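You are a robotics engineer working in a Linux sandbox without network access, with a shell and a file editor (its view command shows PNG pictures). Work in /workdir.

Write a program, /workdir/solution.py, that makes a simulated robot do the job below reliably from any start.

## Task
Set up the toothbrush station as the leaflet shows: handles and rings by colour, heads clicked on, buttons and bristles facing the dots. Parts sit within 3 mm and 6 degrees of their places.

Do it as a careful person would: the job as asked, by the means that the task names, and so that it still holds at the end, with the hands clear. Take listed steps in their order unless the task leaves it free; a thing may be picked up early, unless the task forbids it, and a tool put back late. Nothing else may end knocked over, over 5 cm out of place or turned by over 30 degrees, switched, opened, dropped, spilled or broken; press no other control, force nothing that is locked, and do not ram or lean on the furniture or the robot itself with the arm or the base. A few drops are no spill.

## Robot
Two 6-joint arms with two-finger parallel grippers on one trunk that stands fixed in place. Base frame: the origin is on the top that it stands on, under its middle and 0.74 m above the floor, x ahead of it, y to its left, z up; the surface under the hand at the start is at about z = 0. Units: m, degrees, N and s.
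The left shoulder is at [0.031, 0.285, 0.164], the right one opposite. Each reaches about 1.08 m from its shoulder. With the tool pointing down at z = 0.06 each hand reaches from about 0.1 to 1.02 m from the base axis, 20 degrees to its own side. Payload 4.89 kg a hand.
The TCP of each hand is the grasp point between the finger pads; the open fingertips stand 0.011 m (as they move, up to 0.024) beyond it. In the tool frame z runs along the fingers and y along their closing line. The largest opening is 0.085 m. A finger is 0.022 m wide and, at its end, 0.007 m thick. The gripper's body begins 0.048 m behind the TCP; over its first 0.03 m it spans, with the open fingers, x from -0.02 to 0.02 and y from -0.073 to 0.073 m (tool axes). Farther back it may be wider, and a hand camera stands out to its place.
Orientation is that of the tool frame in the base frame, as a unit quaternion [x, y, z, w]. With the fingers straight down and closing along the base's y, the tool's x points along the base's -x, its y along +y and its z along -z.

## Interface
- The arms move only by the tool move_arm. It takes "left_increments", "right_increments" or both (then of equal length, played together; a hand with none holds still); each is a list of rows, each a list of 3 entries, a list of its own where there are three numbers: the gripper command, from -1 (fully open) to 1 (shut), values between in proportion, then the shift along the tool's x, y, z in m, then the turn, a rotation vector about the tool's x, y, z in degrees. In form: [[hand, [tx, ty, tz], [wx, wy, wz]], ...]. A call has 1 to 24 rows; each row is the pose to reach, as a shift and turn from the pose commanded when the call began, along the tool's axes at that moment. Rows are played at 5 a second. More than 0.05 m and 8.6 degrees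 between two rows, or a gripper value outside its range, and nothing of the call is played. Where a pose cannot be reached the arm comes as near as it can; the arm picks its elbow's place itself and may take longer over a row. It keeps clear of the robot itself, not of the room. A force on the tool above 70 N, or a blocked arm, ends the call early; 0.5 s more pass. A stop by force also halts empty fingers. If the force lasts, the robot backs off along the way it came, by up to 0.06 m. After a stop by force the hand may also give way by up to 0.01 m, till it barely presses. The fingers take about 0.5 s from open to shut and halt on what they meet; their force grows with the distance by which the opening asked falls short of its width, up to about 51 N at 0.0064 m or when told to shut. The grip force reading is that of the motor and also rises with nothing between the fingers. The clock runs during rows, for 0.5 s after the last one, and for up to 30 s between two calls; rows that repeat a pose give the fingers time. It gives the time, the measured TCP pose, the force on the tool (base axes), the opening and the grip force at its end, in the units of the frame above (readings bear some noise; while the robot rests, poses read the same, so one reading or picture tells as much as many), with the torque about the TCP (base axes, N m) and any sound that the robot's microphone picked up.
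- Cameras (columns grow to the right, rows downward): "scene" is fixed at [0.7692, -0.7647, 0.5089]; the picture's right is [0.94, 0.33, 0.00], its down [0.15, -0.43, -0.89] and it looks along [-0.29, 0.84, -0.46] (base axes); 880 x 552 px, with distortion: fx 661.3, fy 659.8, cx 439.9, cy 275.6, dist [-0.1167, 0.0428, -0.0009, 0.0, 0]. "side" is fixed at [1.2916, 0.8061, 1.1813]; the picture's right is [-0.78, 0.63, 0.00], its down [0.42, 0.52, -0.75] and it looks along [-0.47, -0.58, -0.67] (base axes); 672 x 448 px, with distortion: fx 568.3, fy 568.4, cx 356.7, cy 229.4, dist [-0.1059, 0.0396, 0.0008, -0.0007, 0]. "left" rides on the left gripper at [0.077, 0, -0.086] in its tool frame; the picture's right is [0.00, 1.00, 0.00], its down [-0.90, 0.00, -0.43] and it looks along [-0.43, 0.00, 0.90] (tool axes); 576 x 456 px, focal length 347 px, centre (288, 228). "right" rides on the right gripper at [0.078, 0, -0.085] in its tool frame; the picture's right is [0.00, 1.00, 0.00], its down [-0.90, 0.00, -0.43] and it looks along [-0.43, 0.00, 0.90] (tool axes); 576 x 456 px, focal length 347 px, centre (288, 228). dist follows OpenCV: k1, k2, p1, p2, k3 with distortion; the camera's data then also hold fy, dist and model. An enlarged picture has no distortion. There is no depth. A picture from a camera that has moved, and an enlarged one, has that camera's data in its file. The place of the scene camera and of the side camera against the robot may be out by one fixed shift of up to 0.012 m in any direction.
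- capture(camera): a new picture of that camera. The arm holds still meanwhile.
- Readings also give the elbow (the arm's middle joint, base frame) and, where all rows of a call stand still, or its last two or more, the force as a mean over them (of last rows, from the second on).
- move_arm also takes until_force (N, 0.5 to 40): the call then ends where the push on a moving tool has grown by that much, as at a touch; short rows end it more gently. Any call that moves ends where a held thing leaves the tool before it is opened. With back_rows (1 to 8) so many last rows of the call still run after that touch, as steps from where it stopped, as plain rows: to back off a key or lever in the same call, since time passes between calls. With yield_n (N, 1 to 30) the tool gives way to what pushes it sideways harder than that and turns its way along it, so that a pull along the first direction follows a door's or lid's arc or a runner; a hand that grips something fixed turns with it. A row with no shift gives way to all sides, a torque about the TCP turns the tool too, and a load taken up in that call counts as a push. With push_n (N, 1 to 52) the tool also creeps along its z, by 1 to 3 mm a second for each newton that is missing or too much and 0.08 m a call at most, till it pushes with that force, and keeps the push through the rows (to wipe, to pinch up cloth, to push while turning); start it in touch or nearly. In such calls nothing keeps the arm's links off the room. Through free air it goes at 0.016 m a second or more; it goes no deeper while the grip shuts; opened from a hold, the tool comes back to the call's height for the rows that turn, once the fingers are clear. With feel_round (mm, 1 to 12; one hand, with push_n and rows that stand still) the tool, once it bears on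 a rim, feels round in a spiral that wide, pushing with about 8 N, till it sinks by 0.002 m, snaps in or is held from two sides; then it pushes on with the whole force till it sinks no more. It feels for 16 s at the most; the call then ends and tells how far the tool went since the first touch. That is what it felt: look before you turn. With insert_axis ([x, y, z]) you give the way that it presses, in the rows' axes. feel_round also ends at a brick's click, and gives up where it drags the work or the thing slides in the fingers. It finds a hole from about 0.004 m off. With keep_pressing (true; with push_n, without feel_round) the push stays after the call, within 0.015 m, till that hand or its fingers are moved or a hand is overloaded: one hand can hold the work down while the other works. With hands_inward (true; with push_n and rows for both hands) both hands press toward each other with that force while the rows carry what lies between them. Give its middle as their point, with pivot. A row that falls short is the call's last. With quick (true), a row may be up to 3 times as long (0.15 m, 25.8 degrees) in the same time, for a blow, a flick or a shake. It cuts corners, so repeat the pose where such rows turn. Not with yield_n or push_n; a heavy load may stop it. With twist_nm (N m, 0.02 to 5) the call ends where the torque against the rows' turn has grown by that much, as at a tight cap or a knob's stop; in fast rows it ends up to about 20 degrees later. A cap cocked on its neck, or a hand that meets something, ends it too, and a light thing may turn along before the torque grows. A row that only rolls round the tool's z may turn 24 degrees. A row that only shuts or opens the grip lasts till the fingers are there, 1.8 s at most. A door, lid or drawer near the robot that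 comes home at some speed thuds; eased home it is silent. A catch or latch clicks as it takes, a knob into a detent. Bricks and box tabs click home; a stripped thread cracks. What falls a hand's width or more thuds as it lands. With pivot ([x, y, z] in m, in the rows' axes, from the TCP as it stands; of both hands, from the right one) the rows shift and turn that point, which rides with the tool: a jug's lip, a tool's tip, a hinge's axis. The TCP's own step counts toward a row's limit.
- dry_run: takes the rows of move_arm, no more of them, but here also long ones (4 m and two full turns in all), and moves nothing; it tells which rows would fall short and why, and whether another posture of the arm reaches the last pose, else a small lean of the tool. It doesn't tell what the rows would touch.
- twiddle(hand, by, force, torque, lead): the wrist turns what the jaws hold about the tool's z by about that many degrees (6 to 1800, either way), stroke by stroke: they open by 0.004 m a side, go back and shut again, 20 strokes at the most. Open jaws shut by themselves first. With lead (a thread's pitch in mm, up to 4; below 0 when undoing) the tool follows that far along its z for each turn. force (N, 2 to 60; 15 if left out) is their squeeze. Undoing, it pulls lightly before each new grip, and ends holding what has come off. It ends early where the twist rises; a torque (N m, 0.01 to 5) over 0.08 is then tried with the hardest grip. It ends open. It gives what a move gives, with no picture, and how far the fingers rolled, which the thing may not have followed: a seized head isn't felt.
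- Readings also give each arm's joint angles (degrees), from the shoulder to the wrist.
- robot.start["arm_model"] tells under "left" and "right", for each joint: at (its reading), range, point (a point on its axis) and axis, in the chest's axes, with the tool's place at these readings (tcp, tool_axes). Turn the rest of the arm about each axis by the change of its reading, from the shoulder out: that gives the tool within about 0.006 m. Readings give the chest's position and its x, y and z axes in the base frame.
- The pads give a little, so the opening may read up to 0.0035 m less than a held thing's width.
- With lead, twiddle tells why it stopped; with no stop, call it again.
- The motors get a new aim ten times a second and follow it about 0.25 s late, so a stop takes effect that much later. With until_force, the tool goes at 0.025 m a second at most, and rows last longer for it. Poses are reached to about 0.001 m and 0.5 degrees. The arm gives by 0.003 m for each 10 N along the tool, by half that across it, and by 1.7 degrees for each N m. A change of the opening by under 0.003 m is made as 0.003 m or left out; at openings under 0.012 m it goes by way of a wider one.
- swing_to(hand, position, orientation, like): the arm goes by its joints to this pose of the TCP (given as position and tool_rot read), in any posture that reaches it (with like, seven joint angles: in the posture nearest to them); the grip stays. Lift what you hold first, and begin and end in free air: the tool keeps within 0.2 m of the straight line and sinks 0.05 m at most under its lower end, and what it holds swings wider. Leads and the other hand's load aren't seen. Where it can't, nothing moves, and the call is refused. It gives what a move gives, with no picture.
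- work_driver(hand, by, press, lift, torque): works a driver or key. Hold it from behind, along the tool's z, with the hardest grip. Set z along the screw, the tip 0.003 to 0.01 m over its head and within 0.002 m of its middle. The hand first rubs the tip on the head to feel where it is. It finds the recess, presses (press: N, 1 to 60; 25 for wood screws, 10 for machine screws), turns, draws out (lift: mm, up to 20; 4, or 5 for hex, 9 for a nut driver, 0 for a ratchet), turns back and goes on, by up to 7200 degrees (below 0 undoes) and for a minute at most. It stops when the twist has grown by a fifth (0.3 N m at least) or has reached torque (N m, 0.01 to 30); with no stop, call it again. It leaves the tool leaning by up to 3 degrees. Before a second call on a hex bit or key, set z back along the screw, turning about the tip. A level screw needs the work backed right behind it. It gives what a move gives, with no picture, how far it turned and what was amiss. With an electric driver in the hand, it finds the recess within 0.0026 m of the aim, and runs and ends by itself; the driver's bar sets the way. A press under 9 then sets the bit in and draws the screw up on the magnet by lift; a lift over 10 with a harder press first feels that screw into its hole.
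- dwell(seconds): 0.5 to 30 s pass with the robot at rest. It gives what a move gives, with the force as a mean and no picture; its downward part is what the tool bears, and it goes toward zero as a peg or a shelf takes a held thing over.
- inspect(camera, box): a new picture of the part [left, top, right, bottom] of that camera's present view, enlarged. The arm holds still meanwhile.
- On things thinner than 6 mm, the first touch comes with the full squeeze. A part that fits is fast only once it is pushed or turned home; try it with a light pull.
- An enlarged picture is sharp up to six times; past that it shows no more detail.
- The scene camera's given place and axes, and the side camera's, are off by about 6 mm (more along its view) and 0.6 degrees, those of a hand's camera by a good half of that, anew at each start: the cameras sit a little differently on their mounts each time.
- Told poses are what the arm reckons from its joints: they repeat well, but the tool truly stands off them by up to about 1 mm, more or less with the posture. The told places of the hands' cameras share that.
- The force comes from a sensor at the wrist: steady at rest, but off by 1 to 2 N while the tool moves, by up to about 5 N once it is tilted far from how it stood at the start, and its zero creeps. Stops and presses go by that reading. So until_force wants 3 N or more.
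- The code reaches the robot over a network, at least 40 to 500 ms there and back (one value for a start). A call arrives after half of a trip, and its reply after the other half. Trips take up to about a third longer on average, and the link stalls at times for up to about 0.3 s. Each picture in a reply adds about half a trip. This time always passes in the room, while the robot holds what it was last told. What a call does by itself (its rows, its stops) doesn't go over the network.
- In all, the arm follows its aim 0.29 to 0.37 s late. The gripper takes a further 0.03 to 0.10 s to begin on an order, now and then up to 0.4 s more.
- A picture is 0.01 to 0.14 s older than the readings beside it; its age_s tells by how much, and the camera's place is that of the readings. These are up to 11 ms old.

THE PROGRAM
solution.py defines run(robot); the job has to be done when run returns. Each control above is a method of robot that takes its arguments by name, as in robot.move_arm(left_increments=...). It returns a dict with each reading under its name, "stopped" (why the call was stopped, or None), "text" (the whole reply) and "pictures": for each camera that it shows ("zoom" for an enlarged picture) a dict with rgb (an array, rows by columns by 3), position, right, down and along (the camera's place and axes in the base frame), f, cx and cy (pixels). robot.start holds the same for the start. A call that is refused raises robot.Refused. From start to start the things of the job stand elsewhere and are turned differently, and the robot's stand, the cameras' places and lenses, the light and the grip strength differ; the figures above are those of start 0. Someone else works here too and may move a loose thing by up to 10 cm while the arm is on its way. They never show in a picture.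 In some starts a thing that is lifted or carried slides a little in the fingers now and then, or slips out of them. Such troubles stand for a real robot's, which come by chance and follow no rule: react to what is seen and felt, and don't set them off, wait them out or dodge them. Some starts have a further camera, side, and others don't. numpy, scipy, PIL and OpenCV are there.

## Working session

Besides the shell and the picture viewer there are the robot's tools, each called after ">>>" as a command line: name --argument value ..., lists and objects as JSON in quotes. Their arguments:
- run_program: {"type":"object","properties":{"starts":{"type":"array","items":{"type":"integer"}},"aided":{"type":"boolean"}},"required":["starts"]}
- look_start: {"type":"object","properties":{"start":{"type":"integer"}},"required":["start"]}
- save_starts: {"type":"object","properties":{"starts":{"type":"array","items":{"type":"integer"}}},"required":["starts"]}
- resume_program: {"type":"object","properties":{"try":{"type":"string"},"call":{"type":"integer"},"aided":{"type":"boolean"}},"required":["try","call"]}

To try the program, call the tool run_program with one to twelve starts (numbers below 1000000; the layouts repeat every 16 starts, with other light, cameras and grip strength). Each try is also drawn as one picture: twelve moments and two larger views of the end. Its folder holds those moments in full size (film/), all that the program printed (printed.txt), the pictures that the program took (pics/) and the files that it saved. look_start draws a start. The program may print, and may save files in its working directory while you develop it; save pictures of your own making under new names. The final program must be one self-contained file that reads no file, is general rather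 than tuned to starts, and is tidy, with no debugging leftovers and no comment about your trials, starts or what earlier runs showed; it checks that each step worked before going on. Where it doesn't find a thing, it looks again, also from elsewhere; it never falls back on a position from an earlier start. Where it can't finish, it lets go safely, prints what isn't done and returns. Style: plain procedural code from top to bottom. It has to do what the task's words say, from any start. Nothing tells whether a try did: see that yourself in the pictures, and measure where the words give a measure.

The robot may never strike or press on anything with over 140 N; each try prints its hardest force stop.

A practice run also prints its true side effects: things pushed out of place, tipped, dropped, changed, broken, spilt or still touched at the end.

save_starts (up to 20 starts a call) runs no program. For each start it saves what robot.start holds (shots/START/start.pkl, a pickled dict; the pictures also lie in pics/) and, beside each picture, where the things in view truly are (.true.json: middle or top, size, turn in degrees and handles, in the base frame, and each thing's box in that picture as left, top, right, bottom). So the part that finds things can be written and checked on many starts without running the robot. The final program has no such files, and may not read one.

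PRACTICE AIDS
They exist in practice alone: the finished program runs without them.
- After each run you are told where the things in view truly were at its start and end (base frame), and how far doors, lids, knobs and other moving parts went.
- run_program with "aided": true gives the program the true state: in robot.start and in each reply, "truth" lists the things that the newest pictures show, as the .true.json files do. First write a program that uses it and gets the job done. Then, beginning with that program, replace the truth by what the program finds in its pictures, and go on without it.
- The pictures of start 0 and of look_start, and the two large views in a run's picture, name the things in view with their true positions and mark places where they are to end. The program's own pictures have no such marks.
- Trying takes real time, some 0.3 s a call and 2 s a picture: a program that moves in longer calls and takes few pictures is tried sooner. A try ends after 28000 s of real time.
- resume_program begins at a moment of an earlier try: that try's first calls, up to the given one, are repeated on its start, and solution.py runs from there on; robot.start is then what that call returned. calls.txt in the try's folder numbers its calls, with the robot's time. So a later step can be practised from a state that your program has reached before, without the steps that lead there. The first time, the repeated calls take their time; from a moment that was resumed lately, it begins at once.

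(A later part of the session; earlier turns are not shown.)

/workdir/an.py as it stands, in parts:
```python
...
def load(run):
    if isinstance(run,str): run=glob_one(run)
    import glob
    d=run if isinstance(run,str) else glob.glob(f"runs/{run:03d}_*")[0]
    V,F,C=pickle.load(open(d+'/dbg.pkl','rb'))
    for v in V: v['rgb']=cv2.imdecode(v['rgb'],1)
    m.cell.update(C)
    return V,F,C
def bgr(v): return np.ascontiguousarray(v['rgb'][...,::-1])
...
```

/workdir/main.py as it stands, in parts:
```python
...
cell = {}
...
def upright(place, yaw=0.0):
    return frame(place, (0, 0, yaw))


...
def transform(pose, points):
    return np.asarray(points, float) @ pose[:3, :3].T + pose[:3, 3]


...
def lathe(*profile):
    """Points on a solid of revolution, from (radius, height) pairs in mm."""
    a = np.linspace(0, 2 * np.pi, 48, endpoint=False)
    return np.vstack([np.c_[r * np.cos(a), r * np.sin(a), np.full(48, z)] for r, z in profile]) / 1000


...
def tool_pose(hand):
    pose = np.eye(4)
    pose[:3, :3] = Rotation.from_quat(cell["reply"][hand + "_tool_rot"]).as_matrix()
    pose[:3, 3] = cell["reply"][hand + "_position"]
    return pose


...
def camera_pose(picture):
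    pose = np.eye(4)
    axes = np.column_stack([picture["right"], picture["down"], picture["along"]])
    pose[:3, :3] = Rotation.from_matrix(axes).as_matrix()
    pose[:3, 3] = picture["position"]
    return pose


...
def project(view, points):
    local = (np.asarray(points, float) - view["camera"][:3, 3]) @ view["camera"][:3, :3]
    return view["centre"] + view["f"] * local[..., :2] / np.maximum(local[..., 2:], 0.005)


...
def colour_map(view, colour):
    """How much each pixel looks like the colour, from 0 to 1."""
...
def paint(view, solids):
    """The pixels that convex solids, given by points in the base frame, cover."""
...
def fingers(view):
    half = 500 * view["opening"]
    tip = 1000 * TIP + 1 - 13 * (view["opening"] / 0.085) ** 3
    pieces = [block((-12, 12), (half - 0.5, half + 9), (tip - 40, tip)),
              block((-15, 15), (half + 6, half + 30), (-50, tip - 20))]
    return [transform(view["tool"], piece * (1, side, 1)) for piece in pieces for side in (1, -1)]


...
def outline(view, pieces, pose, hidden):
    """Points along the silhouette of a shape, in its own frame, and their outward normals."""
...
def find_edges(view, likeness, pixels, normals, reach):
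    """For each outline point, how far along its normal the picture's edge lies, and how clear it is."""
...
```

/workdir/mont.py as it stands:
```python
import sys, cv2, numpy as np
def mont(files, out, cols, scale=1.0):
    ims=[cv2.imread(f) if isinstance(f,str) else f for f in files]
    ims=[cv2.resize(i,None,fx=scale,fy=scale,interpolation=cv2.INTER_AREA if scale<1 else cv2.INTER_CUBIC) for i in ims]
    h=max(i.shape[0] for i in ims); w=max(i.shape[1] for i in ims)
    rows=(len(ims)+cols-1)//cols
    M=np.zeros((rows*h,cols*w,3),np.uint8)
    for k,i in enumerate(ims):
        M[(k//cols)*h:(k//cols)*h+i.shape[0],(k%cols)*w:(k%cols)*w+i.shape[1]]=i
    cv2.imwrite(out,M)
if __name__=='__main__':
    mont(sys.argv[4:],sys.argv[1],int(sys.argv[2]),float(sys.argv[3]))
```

View /workdir/m1.png

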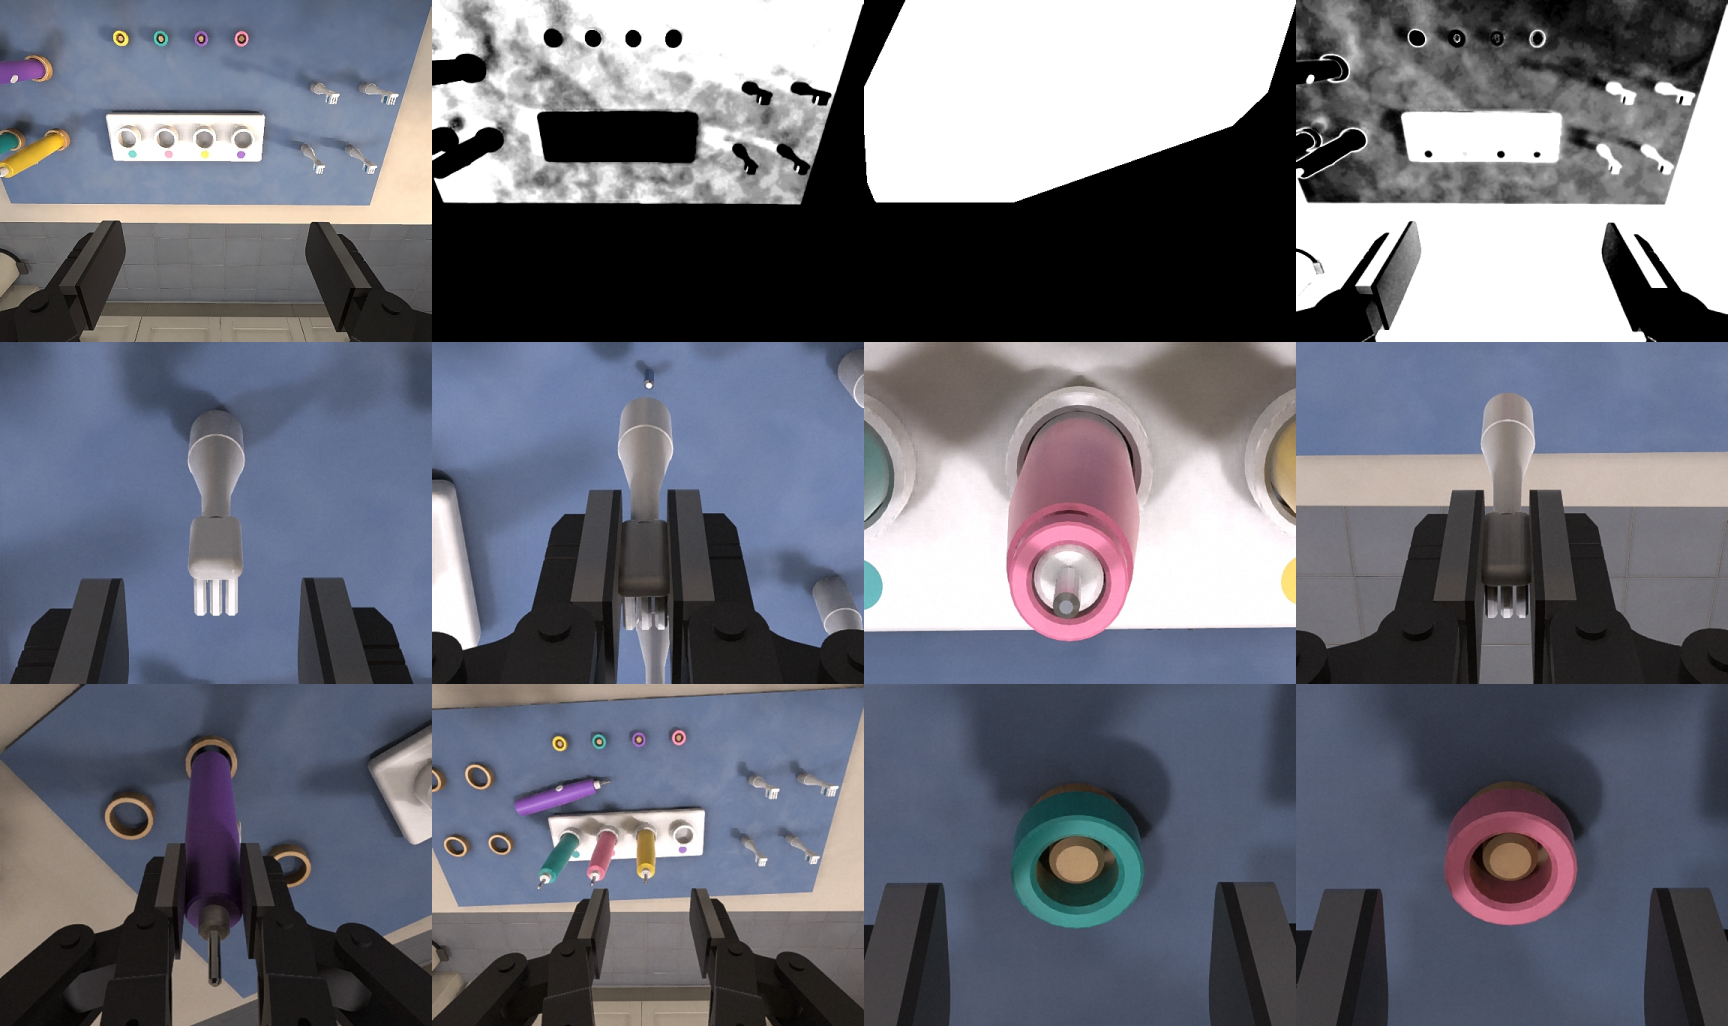

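```bash
cd /workdir && python3 - <<'E'
import re,glob
for d in sorted(glob.glob('runs/011_*'),key=lambda x:int(x.split('start')[1])):
    txt=open(d+'/dbg.txt').read()
    for blk in txt.split('> place_head')[1:][::3]:
        L=blk.split('\n'); ks=[i for i,l in enumerate(L) if "'until_force': 4" in l]
        if not ks: continue
        o=[]
        for l in L[ks[0]:]:
            mm=re.search(r'\[\s*([-\d.]+)\s+([-\d.]+)\s+([-\d.]+)\s*\] F\[(.*?), (.*?), (.*?)\]',l)
            if mm: o.append(f"{float(mm[3])-235:.1f}:{float(mm[6]):.0f}"+('*' if 'snap' in l else ''))
        print(d[9:],' '.join(o[:14]))
E
sed -n 1,3p runs/011_start4/calls.txt | cut -c1-300
```

```text
start3 12.7:1 12.7:5 11.9:9 11.2:13 6.2:10 5.7:15 5.1:19 4.6:23 3.9:27 -0.6:25* -0.6:3 -1.4:0
start3 12.5:-0 12.5:5 10.2:6 7.0:7 6.1:12 5.3:16 4.2:20 0.3:17* 0.4:3 -0.6:1 104.5:0
start4 5.2:0 2.1:1 -1.0:2 -4.2:1 -7.3:1 -10.2:0 -13.2:0 -16.1:1 -19.2:0 -22.1:1 -24.7:0 -28.2:1 -31.0:0 -34.2:1
start4 12.3:-1 12.3:4 11.7:10 7.2:7 6.4:12 5.3:16 4.8:21 3.6:25 3.5:31 -0.4:28* -0.1:1 -0.4:1 104.6:0
start6 13.1:0 13.0:4 12.5:9 8.4:6 6.8:10 6.4:14 5.6:19 5.0:24 0.6:20* 0.3:1 0.3:0
start6 13.1:-1 12.9:4 12.4:10 7.9:7 6.8:11 6.2:16 5.7:20 5.2:25 0.6:22* 0.7:0 0.7:0 106.2:-0
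start7 12.2:0 12.1:4 11.6:9 6.7:7 5.8:10 4.9:15 4.4:19 4.1:23 -0.8:21* -0.7:4 -1.6:1
start7 13.2:0 13.2:5 12.5:10 8.7:8 7.2:11 6.5:16 6.1:20 4.9:25 1.9:24* 1.1:-1 1.2:0 106.3:0
start8 12.5:-0 12.5:4 12.1:8 8.5:7 6.0:10 5.5:14 5.0:20 4.0:23 3.9:27 -0.4:25* -0.3:3 -1.1:0
start8 12.3:-0 12.2:4 12.0:9 7.8:8 6.4:11 5.8:16 5.4:20 4.4:25 1.0:24* 0.7:-0 0.7:1 105.2:0
start9 12.0:-0 12.0:4 10.7:8 6.3:5 5.5:9 4.5:14 4.0:17 -0.6:15* -0.5:1 -0.5:1
start9 11.7:-1 11.7:4 11.1:10 6.7:6 5.9:11 4.8:16 4.3:20 3.4:24 -0.4:23* -0.2:1 -0.4:0 104.7:-0
start10 12.4:0 12.4:4 11.5:8 7.7:5 6.1:9 5.1:14 4.6:18 3.8:22 -0.3:20* -0.2:0 -0.2:-0
start11 12.5:-0 12.4:4 12.0:9 8.2:8 6.5:10 6.0:14 5.3:19 4.6:24 3.9:27 3.8:32 -0.7:30* -0.2:3 -0.6:0
start11 13.4:-1 13.3:4 11.3:6 8.2:6 7.4:10 6.5:15 5.8:19 2.1:18* 1.5:1 1.4:0 105.4:-0
start12 13.3:-0 13.5:6 12.6:9 8.1:7 6.8:10 6.4:14 5.9:19 5.2:24 4.6:27 0.0:26* 0.2:3 -0.7:0
start12 13.1:-0 13.1:4 12.4:9 7.9:7 6.9:10 6.1:16 5.5:20 4.6:25 0.3:22* 0.5:3 -0.4:1 104.0:-0
start13 12.7:-1 12.7:2 10.7:4 7.7:6 6.6:10 5.9:13 5.4:17 4.4:21 0.3:20* 0.4:2 0.0:-0
start13 13.6:-2 13.6:4 10.5:4 7.9:4 7.0:9 6.1:15 5.6:19 4.8:23 0.7:21* 0.7:2 -0.1:-1 106.1:-1
start14 12.5:-0 12.3:3 10.4:6 7.9:6 6.6:9 5.4:13 4.7:17 1.1:16* 1.1:-1 1.1:-1
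start14 13.5:-1 13.5:4 12.8:9 8.8:6 7.0:10 6.6:16 5.6:19 4.8:23 4.7:28 0.4:26* 0.7:2 -0.2:-1 104.6:-0
1 3.2 s move_arm
2 5.6 s move_arm
3 5.8 s capture
```

```bash
cd /workdir && cat > shape.py <<'E'
from an import *
from scipy.optimize import least_squares
import sys
sets=[]
for s in (6,7,9,13,11,14,3,12):
    V,F,C=load(f'11/{s}')
    fs=[f for f in F if f[0] in('button_yaw','pick') and f[2]=='handle' and f[3]=='pink' and f[8][2,3]<0.012]
    if len(fs)>=4: sets.append(([V[f[1][0]] for f in fs],np.mean([f[8][:3,3] for f in fs],0)))
print([len(s[0]) for s in sets])
def shapes(p):
    body=m.lathe((12,0),(p[0],1),(p[0],p[1]),(p[2],p[3]-p[4]),(p[2]-p[4],p[3]))
    collar=m.lathe((p[5],p[3]),(p[5],p[6]-p[7]),(p[5]-p[7],p[6]))
    return body,collar
p=np.array([13,85,10.5,125,0.8,5.4,133,1.0]); xy=np.array([s[1][:2] for s in sets])*1000
for it in range(4):
    body,collar=shapes(p); M=[]
    for k,(views,_) in enumerate(sets):
        T=m.upright((*xy[k]/1000,0.008))
        for v in views:
            cup=m.transform(T,m.lathe((18.5,0),(18.5,13)))
            sh=m.transform(T,m.SHAFT*(1.3,1.3,1))
            for j,(piece,lk,hid) in enumerate(((body,m.colour_map(v,'pink'),m.paint(v,m.fingers(v)+[cup,sh,m.transform(T,collar)])),(collar,1-m.colour_map(v,'pink'),m.paint(v,m.fingers(v)+[sh])|(1-m.paint(v,[m.transform(T,body)]))))):
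                pts,nr=m.outline(v,[piece],T,hid)
                px=m.project(v,m.transform(T,pts)); off,cl=m.find_edges(v,lk,px,nr,6); g=cl>0.3
                M.append((k,j,v,(px+off[:,None]*nr)[g],nr[g],np.linalg.norm(v['camera'][:3,3]-T[:3,3]-(0,0,.1))/v['f']*1000))
    def res(x):
        S=shapes(x[:8]); out=[]
        for k,j,v,e,n,sc in M:
            P=m.project(v,S[j]+(x[8+2*k]/1000,x[9+2*k]/1000,0.008))
            h=cv2.convexHull(P.astype(np.float32),returnPoints=False).ravel(); A=P[h];B=np.roll(A,-1,0); N=(B-A)[:,::-1]*(1,-1); N/=np.linalg.norm(N,axis=1,keepdims=True)+1e-9
            out.append(np.max(e@N.T-np.sum(A*N,1),1)*sc)
        return np.concatenate(out)
    r=least_squares(res,np.r_[p,xy.ravel()],loss='cauchy',f_scale=0.15,diff_step=1e-4,max_nfev=12)
    p=r.x[:8]; xy=r.x[8:].reshape(-1,2); print(p.round(2),np.median(abs(r.fun)).round(3))
print(xy.round(1))
v=sets[0][0][3]; im=bgr(v); im=cv2.resize(im,None,fx=3,fy=3,interpolation=cv2.INTER_CUBIC)
for piece in shapes(p)+(m.SHAFT,):
    h=cv2.convexHull((m.project(v,piece+(*xy[0]/1000,0.008))*3+1).astype(np.float32)); cv2.polylines(im,[np.round(h*16).astype(np.int32)],True,(0,255,0),1,cv2.LINE_AA,4)
cv2.imwrite('m1.png',im[300:1300,500:1200])
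E
python3 shape.py
```

```text
[7, 9, 8, 7, 6, 5, 6, 5]Traceback (most recent call last):
  File "/workdir/shape.py", line 24, in <module>
    px=m.project(v,m.transform(T,pts)); off,cl=m.find_edges(v,lk,px,nr,6); g=cl>0.3
                                               ~~~~~~~~~~~~^^^^^^^^^^^^^^
  File "/workdir/main.py", line 349, in find_edges
    total = np.cumsum(sample(likeness, lines, np.nan), 1)
                      ~~~~~~^^^^^^^^^^^^^^^^^^^^^^^^^
  File "/workdir/main.py", line 299, in sample
    grid = pixels.reshape(len(pixels), -1, 2)
ValueError: cannot reshape array of size 0 into shape (0,newaxis,2)
```

```bash
cd /workdir && sed -i 's/^                px=m.project(v,m.transform(T,pts)); off/                if len(pts)==0: continue\n                px=m.project(v,m.transform(T,pts)); off/' shape.py && python3 shape.py
```

```text
[7, 9, 8, 7, 6, 5, 6, 5]
[ 13.08  79.63  10.55 125.42   1.45   5.53 133.62   1.4 ] 0.125
[ 13.08  79.65  10.55 125.42   1.46   5.53 133.64   1.38] 0.126
[ 13.08  79.65  10.55 125.43   1.46   5.53 134.36   2.13] 0.125
[ 13.08  79.65  10.55 125.42   1.46   5.53 133.59   1.33] 0.125
[[ 431.8 -367.6]
 [ 445.8 -355.6]
 [ 420.2 -412.2]
 [ 452.1 -379.3]
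 [ 429.3 -401.9]
 [ 442.7 -374.7]
 [ 436.7 -412.3]
 [ 417.7 -390.3]]
```

View /workdir/m1.png

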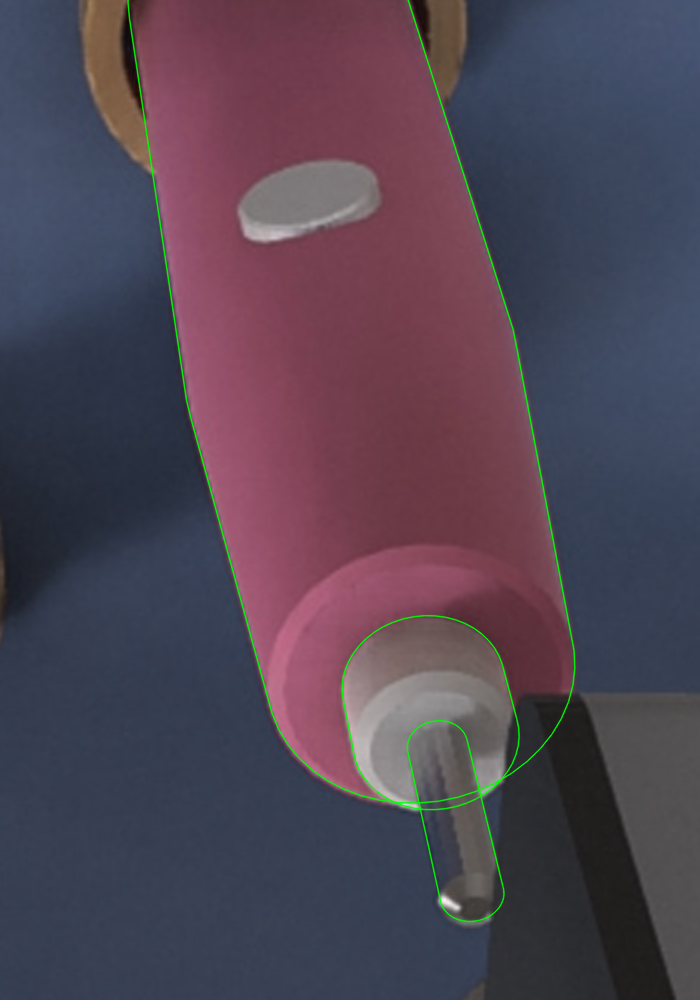

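```bash
cd /workdir && cat > gm.py <<'E'
import pickle,numpy as np,cv2
import main as m
from mont import mont
def beads(a,b,count,radius,xs=(0,)):
    return [(p[0]+x,p[1],p[2],radius) for p in np.linspace(a,b,count) for x in xs]
def gripper(opening):
    half=500*opening; tip=24.5-57.5+np.sqrt(57.5**2-(half-5.5)**2)
    side=np.array(beads((0,half+3.5,tip-3.5),(0,half+3.5,tip-34),6,3.5,(-7.5,0,7.5))
      +beads((0,half,tip),(0,half+7,tip),2,0,(-11,-4,4,11))
      +beads((0,half+8,tip-22),(0,half+25,tip-51),5,6,(-7,7))
      +beads((0,half+25,tip-51),(0,60,-72),3,8,(-6,6))
      +beads((0,half+8,tip-45),(0,13,-77),4,5,(-14,0,14)))
    body=beads((0,0,-105),(0,0,-250),5,44)+[(84,0,-98,27),(-50,0,-98,27)]
    return np.vstack([side,side*(1,-1,1,1),body])/1000
ims=[]
for s,cam in ((0,'scene'),(1,'scene'),(5,'scene'),(3,'scene')):
    st=pickle.load(open(f'shots/{s}/start.pkl','rb')); m.cell['reply']=st
    T=m.tool_pose('right'); p=st['pictures'][cam]; C=m.camera_pose(p)
    G=gripper(0.085); P=m.transform(np.linalg.inv(C)@T,G[:,:3])
    K=np.array([[p['f'],0,p['cx']],[0,p['fy'],p['cy']],[0,0,1]])
    px=cv2.projectPoints(P,np.zeros(3),np.zeros(3),K,np.array(p['dist'],float))[0][:,0]
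    im=(255*(p['rgb'][...,::-1]/255.)**0.55).astype(np.uint8); im=cv2.resize(im,None,fx=2,fy=2,interpolation=cv2.INTER_CUBIC)
    for q,r,z in zip(px*2,G[:,3],P[:,2]): cv2.circle(im,(int(q[0]),int(q[1])),max(1,int(2*r*p['f']/z)),(0,255,0),1)
    c=(px[:60].mean(0)*2).astype(int); x0=max(0,c[0]-220); y0=max(0,c[1]-340)
    ims.append(im[y0:y0+470,x0:x0+420])
mont(ims,'m1.png',4,1)
E
python3 gm.py
```

```text
(no output)
```

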